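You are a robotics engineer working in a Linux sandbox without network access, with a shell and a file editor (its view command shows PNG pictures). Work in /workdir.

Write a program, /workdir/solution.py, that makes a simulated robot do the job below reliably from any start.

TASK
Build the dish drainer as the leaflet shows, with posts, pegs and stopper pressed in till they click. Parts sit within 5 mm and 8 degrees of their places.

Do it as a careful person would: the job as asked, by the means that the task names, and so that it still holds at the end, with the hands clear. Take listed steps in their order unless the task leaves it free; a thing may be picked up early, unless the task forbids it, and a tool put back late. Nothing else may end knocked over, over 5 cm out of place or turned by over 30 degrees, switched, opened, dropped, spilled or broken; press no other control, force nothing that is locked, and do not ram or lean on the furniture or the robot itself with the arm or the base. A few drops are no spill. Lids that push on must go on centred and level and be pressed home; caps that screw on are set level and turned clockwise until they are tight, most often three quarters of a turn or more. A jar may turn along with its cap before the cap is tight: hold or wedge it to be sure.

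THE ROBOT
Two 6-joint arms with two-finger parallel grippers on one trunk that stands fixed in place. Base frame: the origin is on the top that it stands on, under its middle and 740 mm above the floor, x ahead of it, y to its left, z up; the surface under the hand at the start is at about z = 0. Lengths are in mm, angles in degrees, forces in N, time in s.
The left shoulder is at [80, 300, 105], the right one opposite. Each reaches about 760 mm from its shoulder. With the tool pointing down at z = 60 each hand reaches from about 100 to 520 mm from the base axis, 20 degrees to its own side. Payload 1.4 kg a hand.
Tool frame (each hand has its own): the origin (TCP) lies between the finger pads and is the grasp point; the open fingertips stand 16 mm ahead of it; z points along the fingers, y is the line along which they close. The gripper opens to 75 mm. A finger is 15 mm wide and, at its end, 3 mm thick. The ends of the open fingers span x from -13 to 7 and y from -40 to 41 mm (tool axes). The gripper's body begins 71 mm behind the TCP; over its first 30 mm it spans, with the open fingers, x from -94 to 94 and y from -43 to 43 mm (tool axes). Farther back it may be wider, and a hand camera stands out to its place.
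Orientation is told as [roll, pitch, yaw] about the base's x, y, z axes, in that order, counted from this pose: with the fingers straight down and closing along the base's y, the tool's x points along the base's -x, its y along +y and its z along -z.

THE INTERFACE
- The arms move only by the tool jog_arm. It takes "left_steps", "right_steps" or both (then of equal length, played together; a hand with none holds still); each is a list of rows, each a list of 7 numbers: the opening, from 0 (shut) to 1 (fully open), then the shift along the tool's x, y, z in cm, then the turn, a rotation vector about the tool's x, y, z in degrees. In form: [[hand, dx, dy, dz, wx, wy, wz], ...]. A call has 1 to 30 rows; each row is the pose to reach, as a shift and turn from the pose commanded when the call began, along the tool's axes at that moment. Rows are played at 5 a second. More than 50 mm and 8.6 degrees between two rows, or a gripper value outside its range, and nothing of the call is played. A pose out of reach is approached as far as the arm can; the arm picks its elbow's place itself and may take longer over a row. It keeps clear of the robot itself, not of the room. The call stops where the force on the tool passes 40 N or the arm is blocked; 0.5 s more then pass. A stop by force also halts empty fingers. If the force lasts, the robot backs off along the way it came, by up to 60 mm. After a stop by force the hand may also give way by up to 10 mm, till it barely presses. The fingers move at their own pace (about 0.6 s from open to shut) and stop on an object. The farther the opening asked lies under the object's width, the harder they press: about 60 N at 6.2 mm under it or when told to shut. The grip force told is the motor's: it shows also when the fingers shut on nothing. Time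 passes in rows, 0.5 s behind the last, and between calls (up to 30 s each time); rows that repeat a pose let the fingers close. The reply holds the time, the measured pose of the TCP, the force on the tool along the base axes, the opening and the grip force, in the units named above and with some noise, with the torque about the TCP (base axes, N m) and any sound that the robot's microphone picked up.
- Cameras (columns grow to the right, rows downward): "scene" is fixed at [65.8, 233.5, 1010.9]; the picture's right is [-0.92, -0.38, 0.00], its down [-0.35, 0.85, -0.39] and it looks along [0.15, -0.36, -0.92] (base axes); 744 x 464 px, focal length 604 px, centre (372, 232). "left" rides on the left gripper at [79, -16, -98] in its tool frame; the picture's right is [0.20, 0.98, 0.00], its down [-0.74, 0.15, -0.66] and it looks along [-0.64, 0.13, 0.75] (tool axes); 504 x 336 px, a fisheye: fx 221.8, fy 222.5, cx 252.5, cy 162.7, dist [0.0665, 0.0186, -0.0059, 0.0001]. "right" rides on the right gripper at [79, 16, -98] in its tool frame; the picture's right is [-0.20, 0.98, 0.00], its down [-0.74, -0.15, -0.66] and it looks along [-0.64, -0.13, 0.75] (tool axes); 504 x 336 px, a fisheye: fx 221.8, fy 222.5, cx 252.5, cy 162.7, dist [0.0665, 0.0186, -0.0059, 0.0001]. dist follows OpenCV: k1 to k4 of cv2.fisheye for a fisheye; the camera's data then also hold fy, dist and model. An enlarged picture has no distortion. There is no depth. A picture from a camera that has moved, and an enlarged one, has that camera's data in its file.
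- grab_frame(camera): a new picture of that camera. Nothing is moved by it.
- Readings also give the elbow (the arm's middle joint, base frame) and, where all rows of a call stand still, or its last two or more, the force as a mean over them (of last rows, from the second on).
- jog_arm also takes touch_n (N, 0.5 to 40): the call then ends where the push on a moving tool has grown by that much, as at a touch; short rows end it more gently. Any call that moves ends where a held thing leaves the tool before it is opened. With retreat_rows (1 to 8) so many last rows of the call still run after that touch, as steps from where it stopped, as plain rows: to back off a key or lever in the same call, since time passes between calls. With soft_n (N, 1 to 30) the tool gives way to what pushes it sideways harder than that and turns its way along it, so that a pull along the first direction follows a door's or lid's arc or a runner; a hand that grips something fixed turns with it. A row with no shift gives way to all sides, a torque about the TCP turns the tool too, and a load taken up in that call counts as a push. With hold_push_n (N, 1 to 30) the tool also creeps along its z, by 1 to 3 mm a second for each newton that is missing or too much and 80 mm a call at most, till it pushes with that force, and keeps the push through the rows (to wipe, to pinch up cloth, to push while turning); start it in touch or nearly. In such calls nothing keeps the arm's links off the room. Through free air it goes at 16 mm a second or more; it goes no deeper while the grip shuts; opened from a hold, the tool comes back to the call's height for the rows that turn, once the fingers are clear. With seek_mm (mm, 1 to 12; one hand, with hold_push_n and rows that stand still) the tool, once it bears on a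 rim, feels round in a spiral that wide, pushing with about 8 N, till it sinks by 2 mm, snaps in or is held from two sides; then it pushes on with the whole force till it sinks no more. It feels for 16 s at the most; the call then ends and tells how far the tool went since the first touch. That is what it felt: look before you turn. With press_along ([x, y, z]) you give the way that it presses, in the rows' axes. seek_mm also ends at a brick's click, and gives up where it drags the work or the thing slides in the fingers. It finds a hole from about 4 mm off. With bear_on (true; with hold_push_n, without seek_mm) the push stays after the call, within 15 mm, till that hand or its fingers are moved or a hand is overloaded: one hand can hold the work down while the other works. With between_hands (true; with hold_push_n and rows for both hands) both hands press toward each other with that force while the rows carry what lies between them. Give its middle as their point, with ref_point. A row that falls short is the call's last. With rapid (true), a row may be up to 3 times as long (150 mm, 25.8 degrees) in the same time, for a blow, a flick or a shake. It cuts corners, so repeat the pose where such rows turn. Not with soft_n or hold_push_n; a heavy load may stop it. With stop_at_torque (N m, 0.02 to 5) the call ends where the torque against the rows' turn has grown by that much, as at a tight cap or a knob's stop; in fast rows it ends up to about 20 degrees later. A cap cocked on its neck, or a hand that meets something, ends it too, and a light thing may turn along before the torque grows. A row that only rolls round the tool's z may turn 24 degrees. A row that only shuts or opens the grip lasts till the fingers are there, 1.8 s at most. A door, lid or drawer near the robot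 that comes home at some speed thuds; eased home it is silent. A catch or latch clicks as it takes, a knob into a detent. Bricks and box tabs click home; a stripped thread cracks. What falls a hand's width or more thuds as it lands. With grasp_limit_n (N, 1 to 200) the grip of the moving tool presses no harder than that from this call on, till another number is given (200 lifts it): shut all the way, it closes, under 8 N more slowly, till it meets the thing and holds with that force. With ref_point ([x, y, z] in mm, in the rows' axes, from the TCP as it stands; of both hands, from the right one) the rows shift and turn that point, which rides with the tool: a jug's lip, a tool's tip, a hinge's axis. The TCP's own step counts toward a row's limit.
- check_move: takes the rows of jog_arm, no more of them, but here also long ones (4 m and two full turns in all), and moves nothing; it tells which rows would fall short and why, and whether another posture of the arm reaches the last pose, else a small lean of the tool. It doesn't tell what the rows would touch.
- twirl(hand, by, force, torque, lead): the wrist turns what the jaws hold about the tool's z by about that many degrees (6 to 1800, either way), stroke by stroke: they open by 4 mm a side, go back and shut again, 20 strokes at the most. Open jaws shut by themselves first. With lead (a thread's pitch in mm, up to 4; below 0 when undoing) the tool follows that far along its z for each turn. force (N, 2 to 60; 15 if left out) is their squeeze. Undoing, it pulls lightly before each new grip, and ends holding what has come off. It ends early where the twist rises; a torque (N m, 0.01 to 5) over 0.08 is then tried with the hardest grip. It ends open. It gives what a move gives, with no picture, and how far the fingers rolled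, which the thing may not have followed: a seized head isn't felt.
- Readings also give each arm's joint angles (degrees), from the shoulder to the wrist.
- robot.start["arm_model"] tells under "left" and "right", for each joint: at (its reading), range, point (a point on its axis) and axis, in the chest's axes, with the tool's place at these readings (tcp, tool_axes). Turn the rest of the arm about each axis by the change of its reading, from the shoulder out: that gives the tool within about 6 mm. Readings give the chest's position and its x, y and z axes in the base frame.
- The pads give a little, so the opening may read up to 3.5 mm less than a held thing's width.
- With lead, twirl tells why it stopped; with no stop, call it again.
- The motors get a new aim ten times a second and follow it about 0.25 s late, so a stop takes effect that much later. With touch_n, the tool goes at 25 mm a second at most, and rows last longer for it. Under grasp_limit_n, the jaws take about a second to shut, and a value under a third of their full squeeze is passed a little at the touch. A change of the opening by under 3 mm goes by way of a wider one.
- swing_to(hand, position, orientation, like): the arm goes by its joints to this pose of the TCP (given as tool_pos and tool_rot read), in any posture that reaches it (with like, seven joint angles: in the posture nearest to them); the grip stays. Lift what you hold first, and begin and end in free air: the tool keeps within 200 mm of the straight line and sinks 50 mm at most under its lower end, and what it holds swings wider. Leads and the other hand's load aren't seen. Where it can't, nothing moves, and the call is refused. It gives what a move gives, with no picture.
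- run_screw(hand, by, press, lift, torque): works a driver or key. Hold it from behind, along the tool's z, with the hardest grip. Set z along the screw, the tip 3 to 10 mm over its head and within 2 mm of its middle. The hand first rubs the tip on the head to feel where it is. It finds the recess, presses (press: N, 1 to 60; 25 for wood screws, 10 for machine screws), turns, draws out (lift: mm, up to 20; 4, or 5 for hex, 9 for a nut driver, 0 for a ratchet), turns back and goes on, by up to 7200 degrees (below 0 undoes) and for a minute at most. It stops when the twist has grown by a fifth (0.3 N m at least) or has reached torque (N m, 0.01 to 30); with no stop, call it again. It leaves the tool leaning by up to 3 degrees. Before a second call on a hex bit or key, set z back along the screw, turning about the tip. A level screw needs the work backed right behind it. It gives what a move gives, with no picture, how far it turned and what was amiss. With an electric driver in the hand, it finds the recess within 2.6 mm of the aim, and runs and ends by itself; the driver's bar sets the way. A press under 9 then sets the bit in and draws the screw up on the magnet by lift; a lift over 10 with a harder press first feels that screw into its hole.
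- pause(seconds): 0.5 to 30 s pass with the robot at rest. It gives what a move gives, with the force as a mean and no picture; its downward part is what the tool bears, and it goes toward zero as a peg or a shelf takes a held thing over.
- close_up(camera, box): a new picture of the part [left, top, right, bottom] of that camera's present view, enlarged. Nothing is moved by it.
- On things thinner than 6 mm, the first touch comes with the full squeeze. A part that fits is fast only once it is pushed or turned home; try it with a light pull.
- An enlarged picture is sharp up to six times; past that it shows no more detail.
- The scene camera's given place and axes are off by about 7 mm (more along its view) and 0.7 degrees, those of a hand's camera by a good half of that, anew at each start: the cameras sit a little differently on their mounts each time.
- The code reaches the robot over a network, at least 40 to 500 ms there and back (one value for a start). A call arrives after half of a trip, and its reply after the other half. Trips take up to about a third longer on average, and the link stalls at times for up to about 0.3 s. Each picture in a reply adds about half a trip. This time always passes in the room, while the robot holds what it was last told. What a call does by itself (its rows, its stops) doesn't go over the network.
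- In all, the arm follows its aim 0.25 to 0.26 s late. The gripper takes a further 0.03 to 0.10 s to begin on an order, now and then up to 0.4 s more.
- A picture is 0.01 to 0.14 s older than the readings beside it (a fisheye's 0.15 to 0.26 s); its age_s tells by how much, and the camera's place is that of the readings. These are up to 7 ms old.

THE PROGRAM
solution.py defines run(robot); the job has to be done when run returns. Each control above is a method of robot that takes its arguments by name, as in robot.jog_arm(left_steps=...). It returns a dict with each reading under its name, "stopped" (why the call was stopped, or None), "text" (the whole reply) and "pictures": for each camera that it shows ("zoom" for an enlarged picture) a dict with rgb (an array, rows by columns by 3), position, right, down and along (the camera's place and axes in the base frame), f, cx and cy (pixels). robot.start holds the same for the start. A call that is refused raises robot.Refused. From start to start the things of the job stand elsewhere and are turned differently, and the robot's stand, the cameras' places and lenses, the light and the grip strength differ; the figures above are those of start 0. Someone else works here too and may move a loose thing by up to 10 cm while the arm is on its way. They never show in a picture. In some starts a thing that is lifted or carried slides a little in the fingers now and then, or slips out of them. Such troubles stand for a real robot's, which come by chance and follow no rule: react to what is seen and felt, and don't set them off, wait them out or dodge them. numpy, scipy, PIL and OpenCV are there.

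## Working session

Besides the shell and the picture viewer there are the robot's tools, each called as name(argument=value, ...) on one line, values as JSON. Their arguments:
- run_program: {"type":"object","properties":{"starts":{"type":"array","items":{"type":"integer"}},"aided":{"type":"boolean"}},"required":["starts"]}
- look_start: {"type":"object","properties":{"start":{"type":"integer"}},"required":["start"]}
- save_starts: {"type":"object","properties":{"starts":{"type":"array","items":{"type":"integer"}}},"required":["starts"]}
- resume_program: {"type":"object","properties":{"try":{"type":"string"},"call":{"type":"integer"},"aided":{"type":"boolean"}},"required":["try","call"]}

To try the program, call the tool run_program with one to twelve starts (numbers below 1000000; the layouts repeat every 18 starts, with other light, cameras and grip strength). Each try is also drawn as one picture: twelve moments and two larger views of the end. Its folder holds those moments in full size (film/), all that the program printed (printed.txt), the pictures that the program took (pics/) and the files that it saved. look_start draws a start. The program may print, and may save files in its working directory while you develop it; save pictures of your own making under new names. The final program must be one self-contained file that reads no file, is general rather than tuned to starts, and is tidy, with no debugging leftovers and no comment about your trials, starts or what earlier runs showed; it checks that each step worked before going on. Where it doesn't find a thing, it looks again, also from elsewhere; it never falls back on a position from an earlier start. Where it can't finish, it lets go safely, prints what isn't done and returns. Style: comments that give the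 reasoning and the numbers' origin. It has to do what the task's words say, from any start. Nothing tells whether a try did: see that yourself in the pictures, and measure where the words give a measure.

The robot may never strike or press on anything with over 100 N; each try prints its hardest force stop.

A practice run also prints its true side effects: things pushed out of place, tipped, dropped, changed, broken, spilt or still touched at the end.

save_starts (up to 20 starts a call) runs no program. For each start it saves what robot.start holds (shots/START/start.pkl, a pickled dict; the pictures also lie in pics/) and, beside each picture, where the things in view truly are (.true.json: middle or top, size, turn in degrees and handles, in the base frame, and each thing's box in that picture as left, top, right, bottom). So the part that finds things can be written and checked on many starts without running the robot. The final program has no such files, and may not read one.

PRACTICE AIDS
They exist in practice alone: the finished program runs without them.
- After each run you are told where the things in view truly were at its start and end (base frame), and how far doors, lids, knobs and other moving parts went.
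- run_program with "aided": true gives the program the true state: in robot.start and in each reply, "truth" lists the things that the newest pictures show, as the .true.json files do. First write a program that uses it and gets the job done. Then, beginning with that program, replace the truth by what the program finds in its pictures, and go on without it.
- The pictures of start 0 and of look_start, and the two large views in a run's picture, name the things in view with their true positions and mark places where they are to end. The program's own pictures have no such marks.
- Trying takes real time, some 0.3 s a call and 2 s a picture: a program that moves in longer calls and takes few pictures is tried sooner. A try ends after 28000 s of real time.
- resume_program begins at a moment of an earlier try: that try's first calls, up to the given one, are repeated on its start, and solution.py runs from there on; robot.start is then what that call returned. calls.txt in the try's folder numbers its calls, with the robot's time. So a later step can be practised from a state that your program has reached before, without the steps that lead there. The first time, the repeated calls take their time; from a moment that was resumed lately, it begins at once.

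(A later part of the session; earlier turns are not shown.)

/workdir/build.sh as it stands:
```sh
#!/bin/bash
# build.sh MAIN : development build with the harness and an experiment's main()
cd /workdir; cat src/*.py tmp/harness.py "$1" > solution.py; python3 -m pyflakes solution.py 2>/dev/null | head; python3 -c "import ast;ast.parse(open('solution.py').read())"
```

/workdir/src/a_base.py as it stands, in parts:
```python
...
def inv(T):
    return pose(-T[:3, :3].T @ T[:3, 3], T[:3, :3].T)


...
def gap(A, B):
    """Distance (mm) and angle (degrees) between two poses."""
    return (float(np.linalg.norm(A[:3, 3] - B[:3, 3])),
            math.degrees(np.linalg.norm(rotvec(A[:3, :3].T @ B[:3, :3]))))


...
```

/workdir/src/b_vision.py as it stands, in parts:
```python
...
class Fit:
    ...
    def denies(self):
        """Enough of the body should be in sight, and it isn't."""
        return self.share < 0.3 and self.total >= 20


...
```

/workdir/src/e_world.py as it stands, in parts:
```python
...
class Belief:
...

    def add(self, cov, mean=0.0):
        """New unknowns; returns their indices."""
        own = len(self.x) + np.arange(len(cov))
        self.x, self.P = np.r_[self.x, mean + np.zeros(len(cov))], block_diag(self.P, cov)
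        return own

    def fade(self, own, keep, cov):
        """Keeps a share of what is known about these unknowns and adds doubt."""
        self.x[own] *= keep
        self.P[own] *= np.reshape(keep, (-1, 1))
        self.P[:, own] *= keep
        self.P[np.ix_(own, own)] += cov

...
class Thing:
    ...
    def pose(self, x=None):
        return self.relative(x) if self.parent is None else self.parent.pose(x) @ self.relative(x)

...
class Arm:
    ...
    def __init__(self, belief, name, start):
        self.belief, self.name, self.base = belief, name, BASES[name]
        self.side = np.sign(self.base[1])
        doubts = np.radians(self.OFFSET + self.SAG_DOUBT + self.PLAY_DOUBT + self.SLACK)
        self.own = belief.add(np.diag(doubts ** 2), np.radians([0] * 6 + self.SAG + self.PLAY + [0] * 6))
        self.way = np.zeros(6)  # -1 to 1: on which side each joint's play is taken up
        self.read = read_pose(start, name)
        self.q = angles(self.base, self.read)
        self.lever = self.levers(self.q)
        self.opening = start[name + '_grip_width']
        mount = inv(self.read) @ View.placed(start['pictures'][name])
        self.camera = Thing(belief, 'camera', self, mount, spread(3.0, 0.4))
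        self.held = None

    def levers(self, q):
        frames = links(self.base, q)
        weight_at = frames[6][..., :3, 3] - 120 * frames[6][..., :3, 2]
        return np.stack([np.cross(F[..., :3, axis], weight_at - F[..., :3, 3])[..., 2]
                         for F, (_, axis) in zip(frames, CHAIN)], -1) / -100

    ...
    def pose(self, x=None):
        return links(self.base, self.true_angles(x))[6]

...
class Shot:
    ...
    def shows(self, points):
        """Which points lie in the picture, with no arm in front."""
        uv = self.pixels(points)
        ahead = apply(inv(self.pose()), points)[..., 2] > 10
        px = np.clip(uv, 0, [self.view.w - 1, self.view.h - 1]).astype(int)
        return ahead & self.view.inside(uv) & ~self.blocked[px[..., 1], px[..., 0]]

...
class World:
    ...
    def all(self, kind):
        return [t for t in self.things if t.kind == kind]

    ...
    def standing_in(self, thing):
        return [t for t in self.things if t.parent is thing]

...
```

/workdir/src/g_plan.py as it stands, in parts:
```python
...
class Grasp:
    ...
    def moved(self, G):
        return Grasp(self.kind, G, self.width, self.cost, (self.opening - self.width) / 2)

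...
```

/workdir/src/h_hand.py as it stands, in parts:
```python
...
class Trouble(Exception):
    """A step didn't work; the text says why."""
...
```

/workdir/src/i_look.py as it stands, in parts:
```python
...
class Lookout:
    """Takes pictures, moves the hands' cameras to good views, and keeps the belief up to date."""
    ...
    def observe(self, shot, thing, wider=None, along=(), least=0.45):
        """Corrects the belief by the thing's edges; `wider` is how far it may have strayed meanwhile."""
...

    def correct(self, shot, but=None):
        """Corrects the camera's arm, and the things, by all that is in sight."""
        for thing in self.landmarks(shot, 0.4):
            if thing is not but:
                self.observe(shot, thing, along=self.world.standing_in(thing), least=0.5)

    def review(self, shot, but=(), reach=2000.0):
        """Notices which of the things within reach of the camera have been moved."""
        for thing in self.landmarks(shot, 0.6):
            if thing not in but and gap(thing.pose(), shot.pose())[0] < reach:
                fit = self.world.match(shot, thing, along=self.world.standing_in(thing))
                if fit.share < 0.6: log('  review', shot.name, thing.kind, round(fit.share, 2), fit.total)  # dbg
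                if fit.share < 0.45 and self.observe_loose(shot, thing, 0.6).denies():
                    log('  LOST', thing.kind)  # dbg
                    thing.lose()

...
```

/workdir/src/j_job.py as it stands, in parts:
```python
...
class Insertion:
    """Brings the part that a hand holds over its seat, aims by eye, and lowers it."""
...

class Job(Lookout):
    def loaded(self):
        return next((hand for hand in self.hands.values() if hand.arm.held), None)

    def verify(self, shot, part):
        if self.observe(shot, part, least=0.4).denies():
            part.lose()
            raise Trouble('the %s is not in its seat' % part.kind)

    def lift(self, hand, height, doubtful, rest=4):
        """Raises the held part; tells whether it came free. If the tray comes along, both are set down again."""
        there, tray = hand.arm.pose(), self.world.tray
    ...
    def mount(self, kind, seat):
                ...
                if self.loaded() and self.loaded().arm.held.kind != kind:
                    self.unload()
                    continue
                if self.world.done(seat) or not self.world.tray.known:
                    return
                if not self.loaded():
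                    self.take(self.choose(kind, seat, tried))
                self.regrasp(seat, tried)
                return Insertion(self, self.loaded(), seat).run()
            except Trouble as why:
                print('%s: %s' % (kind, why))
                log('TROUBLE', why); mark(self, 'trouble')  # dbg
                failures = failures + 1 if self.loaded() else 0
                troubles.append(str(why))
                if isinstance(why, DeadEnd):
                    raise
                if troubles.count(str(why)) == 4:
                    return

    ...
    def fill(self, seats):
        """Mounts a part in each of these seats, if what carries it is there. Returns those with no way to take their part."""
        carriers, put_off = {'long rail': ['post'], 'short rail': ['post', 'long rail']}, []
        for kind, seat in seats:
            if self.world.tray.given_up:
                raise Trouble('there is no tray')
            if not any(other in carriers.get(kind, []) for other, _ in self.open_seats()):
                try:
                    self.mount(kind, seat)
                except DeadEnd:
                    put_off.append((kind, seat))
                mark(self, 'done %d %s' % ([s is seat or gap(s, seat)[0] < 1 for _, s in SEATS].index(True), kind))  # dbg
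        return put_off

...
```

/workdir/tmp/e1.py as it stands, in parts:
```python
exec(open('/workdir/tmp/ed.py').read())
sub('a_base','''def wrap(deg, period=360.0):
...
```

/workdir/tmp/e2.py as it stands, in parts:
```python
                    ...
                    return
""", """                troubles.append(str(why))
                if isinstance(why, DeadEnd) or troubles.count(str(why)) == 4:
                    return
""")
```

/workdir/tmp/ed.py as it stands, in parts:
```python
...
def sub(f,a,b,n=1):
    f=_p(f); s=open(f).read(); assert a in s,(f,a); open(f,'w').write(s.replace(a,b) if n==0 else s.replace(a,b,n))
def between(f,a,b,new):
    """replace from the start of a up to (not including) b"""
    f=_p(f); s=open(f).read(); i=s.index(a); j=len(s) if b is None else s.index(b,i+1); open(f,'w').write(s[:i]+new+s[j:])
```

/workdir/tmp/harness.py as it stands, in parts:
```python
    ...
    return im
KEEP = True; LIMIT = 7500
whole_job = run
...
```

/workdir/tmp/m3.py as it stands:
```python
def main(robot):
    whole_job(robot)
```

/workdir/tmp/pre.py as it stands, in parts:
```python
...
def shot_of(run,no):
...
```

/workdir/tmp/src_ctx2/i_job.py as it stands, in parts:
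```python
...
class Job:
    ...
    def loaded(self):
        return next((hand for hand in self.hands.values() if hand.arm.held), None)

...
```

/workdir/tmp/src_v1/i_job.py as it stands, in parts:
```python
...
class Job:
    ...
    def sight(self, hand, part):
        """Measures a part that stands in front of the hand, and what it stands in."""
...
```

```bash
cd /workdir && cat tmp/ed.py && cat > tmp/e41.py <<'E'
exec(open('/workdir/tmp/ed.py').read())
between('src/i_look.py','    def correct(self, shot, but=None):','    def review(','''    def poll(self, shot, things):
        """Corrects the belief by each of the things in turn. Returns how many more of them are found than missed."""
        fits = [self.observe(shot, thing, along=self.world.standing_in(thing), least=0.5) for thing in things]
        return sum(fit.shows(0.5) - fit.denies() for fit in fits)

    def correct(self, shot, but=None):
        """Corrects the camera's arm, and the things, by all that is in sight.

        An unsure camera may take a rail for its twin, or go by a thing that has been moved. Then the
        other things outvote it, and the arm's errors are learnt anew with another thing in the lead.
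        """
        belief, things = self.world.belief, [thing for thing in self.landmarks(shot, 0.4) if thing is not but]
        before, eye = (belief.x.copy(), belief.P.copy()), shot.pose()
        votes = self.poll(shot, things)
        shift, turn = gap(eye, shot.pose())
        if not shot.arm or votes > 0 or (votes > -2 and shift < 8 and turn < 1):
            return
        log('  OUTVOTED', votes, shift, turn)  # dbg
        for lead in range(len(things)):
            belief.x, belief.P = copy.deepcopy(before)
            shot.arm.forget()
            if self.poll(shot, things[lead:] + things[:lead]) >= 2:
                log('  RELEARNT', lead)  # dbg
                return
        belief.x, belief.P = before

''')
sub('src/e_world.py','''        doubts = np.radians(self.OFFSET + self.SAG_DOUBT + self.PLAY_DOUBT + self.SLACK)
        self.own = belief.add(np.diag(doubts ** 2), np.radians([0] * 6 + self.SAG + self.PLAY + [0] * 6))
''','''        self.own = belief.add(np.eye(24))
        self.forget()
''')
sub('src/e_world.py','''    def levers(self, q):''','''    def forget(self):
        """Sets the errors back to what is known of any such arm."""
        doubts = np.radians(self.OFFSET + self.SAG_DOUBT + self.PLAY_DOUBT + self.SLACK)
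        self.belief.fade(self.own, 0.0, np.diag(doubts ** 2))
        self.belief.x[self.own] = np.radians([0] * 6 + self.SAG + self.PLAY + [0] * 6)

    def levers(self, q):''')
sub('src/e_world.py','''    def add(self, cov, mean=0.0):''','''    def add(self, cov):''')
sub('src/e_world.py','''np.r_[self.x, mean + np.zeros(len(cov))]''','''np.r_[self.x, np.zeros(len(cov))]''')
E
python3 tmp/e41.py; grep -n "belief.add\|\.add(" src/*.py; sed -n '/def poll/,/def review/p' src/i_look.py
cat > tmp/t21.py <<'E'
exec(open('/workdir/tmp/pre.py').read())
import re,time
class L(Lookout):
    def __init__(s,w): s.world=w; s.hide=()
    def landmarks(s,shot,least): return [t for t in Lookout.landmarks(s,shot,least) if t.kind not in s.hide]
def log(*a):
    if V: print(*a)
V=True
for no in (12,17,44):
    w,s=shot_of('040_start148',no); job=L(w); print('---',no,s.name); t0=time.time(); job.correct(s); print(time.time()-t0)
V=False
for run,no in [('034_start77',10),('036_start95',10),('034_start75',12),('040_start118',12),('040_start147',13),('036_start99',12),('034_start73',10)]:
    w,s=shot_of(run,no); job=L(w); x,P=w.belief.x.copy(),w.belief.P.copy()
    job.correct(s); small=[t for t in job.landmarks(s,0.4)]; ref=[inv(s.pose())@t.pose() for t in small]
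    w.belief.x,w.belief.P=x.copy(),P.copy(); job.hide=('tray','holder','rack'); job.correct(s)
    print(run,no,'unchanged' if (w.belief.x==x).all() else '',max(gap(r,inv(s.pose())@t.pose())[0] for r,t in zip(ref,small)))
E
export OMP_NUM_THREADS=1 OPENBLAS_NUM_THREADS=1; python3 tmp/t21.py | cut -c1-170
```

```text
def _p(f): return f if '/' in f else '/workdir/src/'+f+('' if f.endswith('.py') else '.py')
def sub(f,a,b,n=1):
    f=_p(f); s=open(f).read(); assert a in s,(f,a); open(f,'w').write(s.replace(a,b) if n==0 else s.replace(a,b,n))
def between(f,a,b,new):
    """replace from the start of a up to (not including) b"""
    f=_p(f); s=open(f).read(); i=s.index(a); j=len(s) if b is None else s.index(b,i+1); open(f,'w').write(s[:i]+new+s[j:])
src/b_vision.py:254:    kind = np.where(on_tray, np.char.add(kind, ' on teal'), kind)
src/e_world.py:54:        self.own = belief.add(cov)
src/e_world.py:123:        self.own = belief.add(np.eye(24))
src/i_look.py:169:                failed.add(thing.kind)
    def poll(self, shot, things):
        """Corrects the belief by each of the things in turn. Returns how many more of them are found than missed."""
        fits = [self.observe(shot, thing, along=self.world.standing_in(thing), least=0.5) for thing in things]
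        return sum(fit.shows(0.5) - fit.denies() for fit in fits)

    def correct(self, shot, but=None):
        """Corrects the camera's arm, and the things, by all that is in sight.

        An unsure camera may take a rail for its twin, or go by a thing that has been moved. Then the
        other things outvote it, and the arm's errors are learnt anew with another thing in the lead.
        """
        belief, things = self.world.belief, [thing for thing in self.landmarks(shot, 0.4) if thing is not but]
        before, eye = (belief.x.copy(), belief.P.copy()), shot.pose()
        votes = self.poll(shot, things)
        shift, turn = gap(eye, shot.pose())
        if not shot.arm or votes > 0 or (votes > -2 and shift < 8 and turn < 1):
            return
        log('  OUTVOTED', votes, shift, turn)  # dbg
        for lead in range(len(things)):
            belief.x, belief.P = copy.deepcopy(before)
            shot.arm.forget()
            if self.poll(shot, things[lead:] + things[:lead]) >= 2:
                log('  RELEARNT', lead)  # dbg
                return
        belief.x, belief.P = before

    def review(self, shot, but=(), reach=2000.0):
--- 12 right
  see right long rail 0.81 25 [ 9.26 21.25  2.82  5.24 -4.41  9.05] [ 197.   -336.58    0.01] True
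  see right long rail 0.05 5 [ 4.75 -0.74 -0.94 -0.28 -0.28 -0.28] [ 135.42 -236.76    0.03] False
  see right short rail 0.14 10 [-0.47 -5.97  0.89 -0.73  0.07 -0.36] [ 331.64 -168.82   -0.  ] False
  see right short rail 0.08 7 [ 0.99  4.41  1.58  0.59 -0.1  -0.3 ] [ 407.83 -111.88   -0.  ] False
  see right cup 0.0 0 [0. 0. 0. 0. 0. 0.] [  16.36 -460.98   -0.  ] False
  see right stopper 0.0 0 [0. 0. 0. 0. 0. 0.] [  19.79 -127.92   -0.  ] False
  OUTVOTED -2 36.18703166815256 11.096231578894923
  see right long rail 0.81 25 [ 9.24 21.25  2.8   5.24 -4.43  9.04] [ 197.   -336.58    0.01] True
  see right long rail 0.05 5 [-11.16   1.52   0.85   0.23   1.14   0.54] [ 135.42 -236.76    0.03] False
  see right short rail 0.14 10 [-0.48 -6.04  0.91 -0.73  0.07 -0.37] [ 331.63 -168.82   -0.  ] False
  see right short rail 0.07 6 [ 1.23  4.45  2.2   0.65 -0.17 -0.35] [ 407.83 -111.87   -0.  ] False
  see right cup 0.0 0 [0. 0. 0. 0. 0. 0.] [  16.37 -460.98   -0.  ] False
  see right stopper 0.0 0 [0. 0. 0. 0. 0. 0.] [  19.78 -127.92   -0.  ] False
  see right long rail 1.0 79 [-29.97 -23.57  -6.35  -2.19   2.22   3.37] [ 140.23 -238.31    0.02] True
  see right short rail 1.0 55 [-2.96 -0.79 -0.88  0.42 -0.69  0.31] [ 342.42 -168.17   -0.03] True
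  see right short rail 1.0 69 [ 0.7  -0.1  -0.25  0.06  0.12 -0.02] [ 418.75 -110.98   -0.01] True
  see right cup 0.79 15 [0.09 0.76 1.62 0.24 0.16 0.2 ] [  28.34 -460.59    0.02] True
  see right stopper 0.94 15 [-1.19  0.21  2.47  0.33  0.35 -0.1 ] [  30.96 -128.76    0.04] True
  see right long rail 1.0 31 [-0.1  -0.26 -0.01  0.06 -0.01 -0.04] [ 211.23 -336.43   -0.03] True
  RELEARNT 1
0.8204832077026367
--- 17 right
  see right tray 0.1 56 [-0.93 -1.44 -0.11 -0.02  0.23 -0.15] [ 345.94 -366.86   -0.  ] False
  see right rack 0.02 2 [ 0.52  0.18 -0.06  0.02  0.    0.02] [ 326.88 -631.34   -0.01] False
  see right long rail 0.66 76 [-8.87 14.75 -2.43  0.23  0.96  0.66] [ 186.23 -339.32    0.06] True
  see right long rail 0.07 6 [ 0.62 -0.11 -0.57 -0.03  0.05 -0.03] [ 127.34 -238.46    0.01] False
  OUTVOTED -2 7.04202299339552 1.7783912791975274
  see right tray 0.86 413 [-3.27 13.89 -5.34 -1.22 -1.53  3.29] [ 359.21 -360.82    0.01] True
  see right rack 0.0 0 [0. 0. 0. 0. 0. 0.] [ 345.25 -625.69   -0.01] False
  see right long rail 1.0 141 [-0.21 -0.28 -0.15 -0.02  0.07 -0.03] [ 208.18 -334.68    0.04] True
  see right long rail 1.0 120 [-0.05  0.3   0.09 -0.01 -0.01  0.02] [ 145.73 -236.08    0.03] True
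  RELEARNT 0
1.0156357288360596Traceback (most recent call last):
  File "/workdir/tmp/t21.py", line 10, in <module>
    w,s=shot_of('040_start148',no); job=L(w); print('---',no,s.name); t0=time.time(); job.correct(s); print(time.time()-t0)
        ~~~~~~~^^^^^^^^^^^^^^^^^^^
  File "<string>", line 18, in shot_of
  File "<string>", line 15, in undump
FileNotFoundError: [Errno 2] No such file or directory: '/workdir/runs/040_start148/st/shot0044.pkl'
```

```bash
cd /workdir && sed -i 's/for no in (12,17,44)/for no in ()/' tmp/t21.py && export OMP_NUM_THREADS=1 OPENBLAS_NUM_THREADS=1; python3 tmp/t21.py | cut -c1-170; for d in runs/03[2-7]_* runs/040_*; do n=$(grep -c TROUBLE $d/log.txt 2>/dev/null); [ "${n:-0}" -gt 0 ] && echo "$(basename $d) $n: $(grep TROUBLE $d/log.txt | sed 's/.*TROUBLE //' | cut -c1-40 | head -8 | tr '\n' ';')"; done
```

```text
034_start77 10  9.555142942556701
036_start95 10  3.6220041766573092
034_start75 12  2.10920439706746
040_start118 12  3.508426819812611
040_start147 13  39.28509688185419
036_start99 12  5.676287767772489
034_start73 10  11.996420743249425
032_start44 1: the short rail slipped out of the finger;
032_start47 2: not where it was: cup;not where it was: cup;
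032_start49 3: the hoop does not go in;the hoop does not go in;the short rail slipped out of the finger;
032_start55 2: something holds the right arm back;out of reach;
032_start59 2: out of reach;the short rail slipped out of the finger;
034_start73 2: something holds the right arm back;out of reach;
034_start74 1: not where it was: cup;
034_start77 1: out of reach;
034_start78 1: not where it was: long rail;
034_start81 1: the short rail slipped out of the finger;
035_start85 1: not where it was: cup;
035_start86 1: the long rail slipped out of the fingers;
035_start89 1: the cup does not go in;
035_start93 4: not where it was: stopper;the fingers missed the stopper;the fingers missed the stopper;the stopper slipped out of the fingers;
036_start127 7: not where it was: stopper;not where it was: stopper;no way to take the stopper;not where it was: stopper;not found: stopper;not found: stopper;no way to take the stopper;
036_start140 1: something holds the right arm back;
036_start95 1: out of reach;
037_start113 1: out of reach;
037_start118 2: not where it was: stopper;out of reach;
037_start119 2: the hoop slipped out of the fingers;the short rail slipped out of the finger;
037_start163 1: the tray has been moved;
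037_start96 1: not where it was: cup;
040_start116 1: out of reach;
040_start118 1: not where it was: stopper;
040_start131 1: out of reach;
040_start141 1: not where it was: cup;
040_start142 1: out of reach;
040_start148 112: not where it was: stopper;not where it was: stopper;not where it was: stopper;not where it was: stopper;the rack has been moved;the rack has been moved;the rack has been moved;the rack has been moved;
```

```bash
cd /workdir && cat src/h_hand.py; sed -n 1,102p src/a_base.py
```

```text
# ---------------------------------------------------------------- moving a hand

class Trouble(Exception):
    """A step didn't work; the text says why."""


class DeadEnd(Trouble):
    """Trying again at once would end in the same way."""


class Hand:
    """Drives one arm to true poses, making up for its errors and for the friction in its joints."""

    RUN_UP = np.radians([0.5, 0.35, 0.5, 0.8, 0.9, 1.2])  # more than each joint's friction and play

    def __init__(self, robot, world, name):
        self.robot, self.world, self.name, self.arm = robot, world, name, world.arms[name]
        self.command = self.arm.read   # rows count from the commanded pose, so it is kept track of
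        self.grip, self.grasp = 75.0, None
        # A joint comes to rest short of its command by bias + way * band; both are learnt on the way.
        self.way, self.bias = np.zeros(6), np.zeros(6)
        self.band = np.radians([0.12, 0.2, 0.25, 0.4, 0.38, 0.6])
        self.reply, self.clicks = robot.start, 0

    def call(self, control, **args):
        try:
            self.reply = getattr(self.robot, control)(**args)
        except self.robot.Refused as why:
            raise Trouble(str(why)) from why
        self.world.absorb(self.reply)
        self.clicks += 'snap' in self.reply['text'] or 'click' in self.reply['text']
        return self.reply

    def force(self):
        return np.array(self.reply[self.name + '_ft_force'])

    def play(self, poses, **options):
        """Plays commanded poses as rows; returns why the robot stopped, or None."""
        for k in range(0, len(poses), 30):
            steps = [inv(self.command) @ T for T in poses[k:k + 30]]
            rows = [[self.grip / 75, *(D[:3, 3] / 10), *np.degrees(rotvec(D))] for D in steps]
            reply = self.call('jog_arm', **{self.name + '_steps': np.array(rows).tolist()}, **options)
            stopped = reply['stopped'] or ('out of reach' if 'out of reach' in reply['text'] else None)
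            self.command = poses[k + len(steps) - 1]
            if stopped and not options:
                log('  STOP', brief(reply['text']))  # dbg
                self.anchor()
            self.check_load()
            if stopped:
                return stopped
        return None

    def check_load(self):
        """Shut fingers that have lost their part close all the way."""
        part = self.arm.held
        if part and self.grip == 0 and self.arm.opening < self.grasp.width / 4:
            self.arm.held = None
            part.lose()
            raise Trouble('the %s slipped out of the fingers' % part.kind)

    def anchor(self):
        """After a push or a stop the commanded pose is unknown; a swing on the spot sets it anew."""
        T = self.arm.read
        try:
            self.call('swing_to', hand=self.name, position=T[:3, 3].tolist(),
                      orientation=Rotation.from_matrix(T[:3, :3] @ DOWN).as_euler('xyz', degrees=True).tolist(),
                      like=list(self.reply[self.name + '_joint angles']))
        except Trouble:  # refused; after a stop the command is the reading anyway
            log('  swing refused')  # dbg
            pass
        self.command = T

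    def follow(self, path, rest=4):
        """Goes through true postures, one a row, and comes to rest at the last."""
        arm, poses, goals = self.arm, [], []
        last, moved = arm.true_angles(), np.zeros(6, bool)
        for q in path:
            going = np.abs(q - last) > math.radians(0.03)
            self.way, last, moved = np.where(going, np.sign(q - last), self.way), np.where(going, q, last), moved | going
            goals.append(arm.reading_for(q, self.way))
            aim = goals[-1] + self.bias + self.way * self.band
            T = links(arm.base, aim)[6]
            before = poses[-1] if poses else self.command
            shift, turn = gap(before, T)
            n = int(max(shift / 45, turn / 8)) + 1  # a row may be 50 mm and 8.6 degrees
            poses += [blend(before, T, (k + 1) / n) for k in range(n)]
        if len(goals) > 2:
            arm.pass_through(goals[len(goals) // 2])
            arm.pass_through(goals[-1] - self.way * math.radians(0.3) * moved)
        stopped = self.play(poses + poses[-1:] * rest)
        if stopped:
            raise Trouble(stopped)
        lag = goals[-1] - arm.q
        if rest >= 4: log('   lag', np.degrees(lag), self.way * moved, 'band', np.degrees(self.band), 'bias', np.degrees(self.bias), self.force())  # dbg
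        if rest >= 4 and np.abs(lag).max() > math.radians(2.5):  # friction makes for 1 degree at the most
            raise Trouble('something holds the %s arm back' % self.name)
        if rest >= 4 and np.linalg.norm(self.force()) < 5:  # in touch, the lag tells nothing about friction
            surprise = np.clip(lag, -0.01, 0.01) * moved
            self.bias += 0.35 * surprise
            self.band = np.clip(self.band + 0.2 * self.way * surprise, 0.0005, 0.025)

    def straight(self, A, B, step):
        """True postures along the straight line from A to B, both included."""
        shift, turn = gap(A, B)
        n = int(max(shift, 3 * turn) / step) + 1
        path = angles(self.arm.base, np.array([blend(A, B, k / n) for k in range(n + 1)]))
        if leeway(self.arm.reading_for(path[1:])).min() < -3:
            raise Trouble('out of reach')
        return path

    def line(self, T, step=10.0, rest=4):
        self.follow(self.straight(self.arm.pose(), T, step)[1:], rest)

    def approach(self, A, B, step=8.0):
        """Goes to A and on to B. Friction holds a joint short of its aim, so each gets a run-up from a known side."""
        path = self.straight(A, B, min(step, 0.6 * gap(A, B)[0]))
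        travel = path[-1] - path[0]
        way = np.where(travel < -0.25 * self.RUN_UP, -1, 1)
        path[:2] -= np.outer([1, 0.5], way * np.maximum(self.RUN_UP - way * travel, 0))
        self.follow([*self.straight(self.arm.pose(), A, 12)[1:-1], path[0], *path])

    def rise(self, height):
        arm = self.arm
        more = height - arm.pose()[2, 3]
        if more > 0:
            self.follow(Room(self.world, arm).way_up(arm.true_angles(), more, max(self.grip, arm.opening)), rest=0)

    def withdraw(self):
        """Gets up and away from wherever a step has failed."""
        arm = self.arm
        self.anchor()
        try:
            if self.grip == 0 and not arm.held:
                self.fingers(min(arm.opening + 10, 75))
            if arm.pose()[2, 3] < (180 if arm.held else 140):
                self.line(raised(arm.pose(), 35) if arm.held else arm.pose() @ pose((0, 0, -35)), rest=0)
        except Trouble:  # the part is gone, or the arm is at a limit; it can still rise in some other way
            pass
        self.rise(210 if arm.held else 190)

    def travel(self, goal, rest=4):
        """Moves to the true posture `goal` round all that is in the way, more slowly where it is tight."""
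        arm = self.arm
        legs = Room(self.world, arm).route(arm.true_angles(), goal, max(self.grip, arm.opening), arm.load())
        if legs is None:
            raise Trouble('no free way for the %s arm' % self.name)
        path = []
        for q, gaps in legs:
            T = links(arm.base, q)[6]
            pace = np.clip(0.9 * np.array([gaps[max(k - 6, 0):k + 8].min() for k in range(len(q))]), 10, 36)
            rows = [max(d / v, a / 7, 60 * np.abs(b).max() / 8)
                    for (d, a), v, b in zip(map(gap, T, T[1:]), pace, np.diff(q, axis=0))]
            clock = np.r_[0, np.cumsum(rows)]
            ticks = np.linspace(0, clock[-1], int(clock[-1]) + 2)[1:]
            path += list(np.stack([np.interp(ticks, clock, q[:, j]) for j in range(6)], 1))
            path += path[-1:] * (2 if gaps[-1] < FAR else 0)  # the arm trails its command and would cut the corner
        self.follow(path, rest)

    def downward(self, slanted=False):
        """The true way down, in the axes of the rows; or the way down slanted towards the wrist, as far as that leans."""
        arm = self.arm
        lever = links(arm.base, arm.true_angles())[3][:3, 3] - arm.pose()[:3, 3]
        step = 12 * unit(lever * [1, 1, -1] if slanted else [0, 0, -1])
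        lower = arm.reading_for(angles(arm.base, pose(step) @ arm.pose()), arm.way)
        return unit(self.command[:3, :3].T @ (links(arm.base, lower)[6] - arm.read)[:3, 3])

    def sink(self, depth):
        """Goes straight down, or till it touches. It leaves the sideways aim alone, so that no joint has to turn back.

        Much faster than 6 mm a second, the joints trail so unequally that the tool drifts a mm or two towards the robot.
        """
        down = self.downward()
        poses = [self.command @ pose(d * down) for d in np.linspace(0, depth, int(abs(depth) / 1.2) + 2)[1:]]
        if self.play(poses + poses[-1:] * 3, touch_n=12):  # well over what the joints' friction feigns
            self.anchor()

    def push(self, force, rows, **options):
        """Presses down with that force. Under a hard push a leaning wrist yields outward, which would drag the tray."""
        along = self.downward(slanted=force > 15)
        self.play([self.command] * rows, hold_push_n=force, press_along=along.tolist(), **options)

    def fingers(self, opening):
        self.grip = opening
        self.play([self.command] * 2)

    def let_go(self):
        self.arm.held = None
        self.fingers(self.grasp.opening)
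"""Builds the dish drainer in the leaflet's order: stopper, hoops, posts, pegs, cups, long rails, short rails.

Things are found by their colour and measured by fitting their edges to the pictures. For each part
the program picks the arm and grasp with the most room, aims the part at its seat by eye, lowers it,
and presses plugs till they click. Every step is checked by ear, eye or grip; after a failed one it
looks at the table again and goes on from what it sees. Lengths are in mm, poses are 4 x 4 matrices.
"""

import copy
import math
from functools import cache, cached_property

import numpy as np
import cv2
from scipy.linalg import block_diag
from scipy.spatial.distance import cdist
from scipy.spatial.transform import Rotation

# ---------------------------------------------------------------- rigid motions


def rot(vec):
    """Rotation matrix of a rotation vector in radians."""
    return cv2.Rodrigues(np.asarray(vec, float).reshape(3, 1))[0]


def rotvec(R):
    v = 0.5 * np.array([R[2, 1] - R[1, 2], R[0, 2] - R[2, 0], R[1, 0] - R[0, 1]])
    sine, cosine = math.sqrt(v @ v), 0.5 * (R[0, 0] + R[1, 1] + R[2, 2] - 1)
    if cosine < -0.9:  # near half a turn, v loses the axis
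        return Rotation.from_matrix(R[:3, :3]).as_rotvec()
    return v * math.atan2(sine, cosine) / max(sine, 1e-15)


def pose(p=(0, 0, 0), R=None):
    T = np.eye(4)
    T[:3, 3] = p
    if R is not None:
        T[:3, :3] = R
    return T


def inv(T):
    return pose(-T[:3, :3].T @ T[:3, 3], T[:3, :3].T)


def apply(T, pts):
    return np.asarray(pts, float) @ T[:3, :3].T + T[:3, 3]


def rz(deg):
    return rot([0, 0, math.radians(deg)])


def ry(deg):
    return rot([0, math.radians(deg), 0])


def rx(deg):
    return rot([math.radians(deg), 0, 0])


def flat(x, y, yaw=0.0, z=0.0):
    """Pose of an upright thing."""
    return pose([x, y, z], rz(yaw))


def yaw_of(T):
    return math.degrees(math.atan2(T[1, 0], T[0, 0]))


def unit(v):
    v = np.asarray(v, float)
    return v / np.maximum(np.linalg.norm(v, axis=-1, keepdims=True), 1e-9)


def gap(A, B):
    """Distance (mm) and angle (degrees) between two poses."""
    return (float(np.linalg.norm(A[:3, 3] - B[:3, 3])),
            math.degrees(np.linalg.norm(rotvec(A[:3, :3].T @ B[:3, :3]))))


def blend(A, B, s):
    R = A[:3, :3] @ rot(s * rotvec(A[:3, :3].T @ B[:3, :3]))
    return pose(A[:3, 3] + s * (B[:3, 3] - A[:3, 3]), R)


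def raised(T, dz):
    return pose([0, 0, dz]) @ T


DOWN = np.diag([-1.0, 1.0, -1.0])  # the tool's axes at roll = pitch = yaw = 0


def read_pose(reply, hand):
    R = Rotation.from_euler('xyz', reply[hand + '_tool_rot'], degrees=True).as_matrix()
    return pose(reply[hand + '_tool_pos'], R @ DOWN)


def tool_pose(p, yaw, lean=0.0):
    """Tool at p with its back towards heading `yaw`; `lean` swings the fingers that way."""
    return pose(p, rz(yaw) @ ry(-lean) @ DOWN)
```

```bash
cd /workdir && cat > tmp/e42.py <<'E'
exec(open('/workdir/tmp/ed.py').read())
sub('j_job','''class Job(Lookout):
''','''class Job(Lookout):
    setbacks = 0  # the steps that have failed since a part last went in

''')
sub('j_job','''                return Insertion(self, self.loaded(), seat).run()
''','''                Insertion(self, self.loaded(), seat).run()
                self.setbacks = 0
                return
''')
sub('j_job','''                troubles.append(str(why))
''','''                troubles.append(str(why))
                self.setbacks += 1
''')
sub('j_job','''                raise Trouble('there is no tray')
''','''                raise Trouble('there is no tray')
            if self.setbacks > 14:  # going on would only scatter the parts
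                raise Trouble('one try after another has failed')
''')
E
python3 tmp/e42.py && sed -i 's/LIMIT = 7500/LIMIT = 4200/' tmp/harness.py && for d in runs/040_*; do tail -1 $d/log.txt | cut -c1-20; done; ./build.sh tmp/m3.py; rm -rf /tmp/src_041; cp -r src /tmp/src_041
```

```text
[433 1724]   route 1
[490 1928]   route 1
[430 1859]   route 1
[428 1715]   route 1
[412 1667]   route 1
[377 1535]   route 1
[422 1759]   route 1
[456 1910]   route 1
[405 1644]   route 1
[401 1601]   route 3
[447 1759]   route 1
```

```bash
cd /workdir && sed -i 's/LIMIT = 4200/LIMIT = 3300/' tmp/harness.py && ./build.sh tmp/m3.py && grep -n "LIMIT =" solution.py
```

```text
2950:KEEP = True; LIMIT = 3300
```

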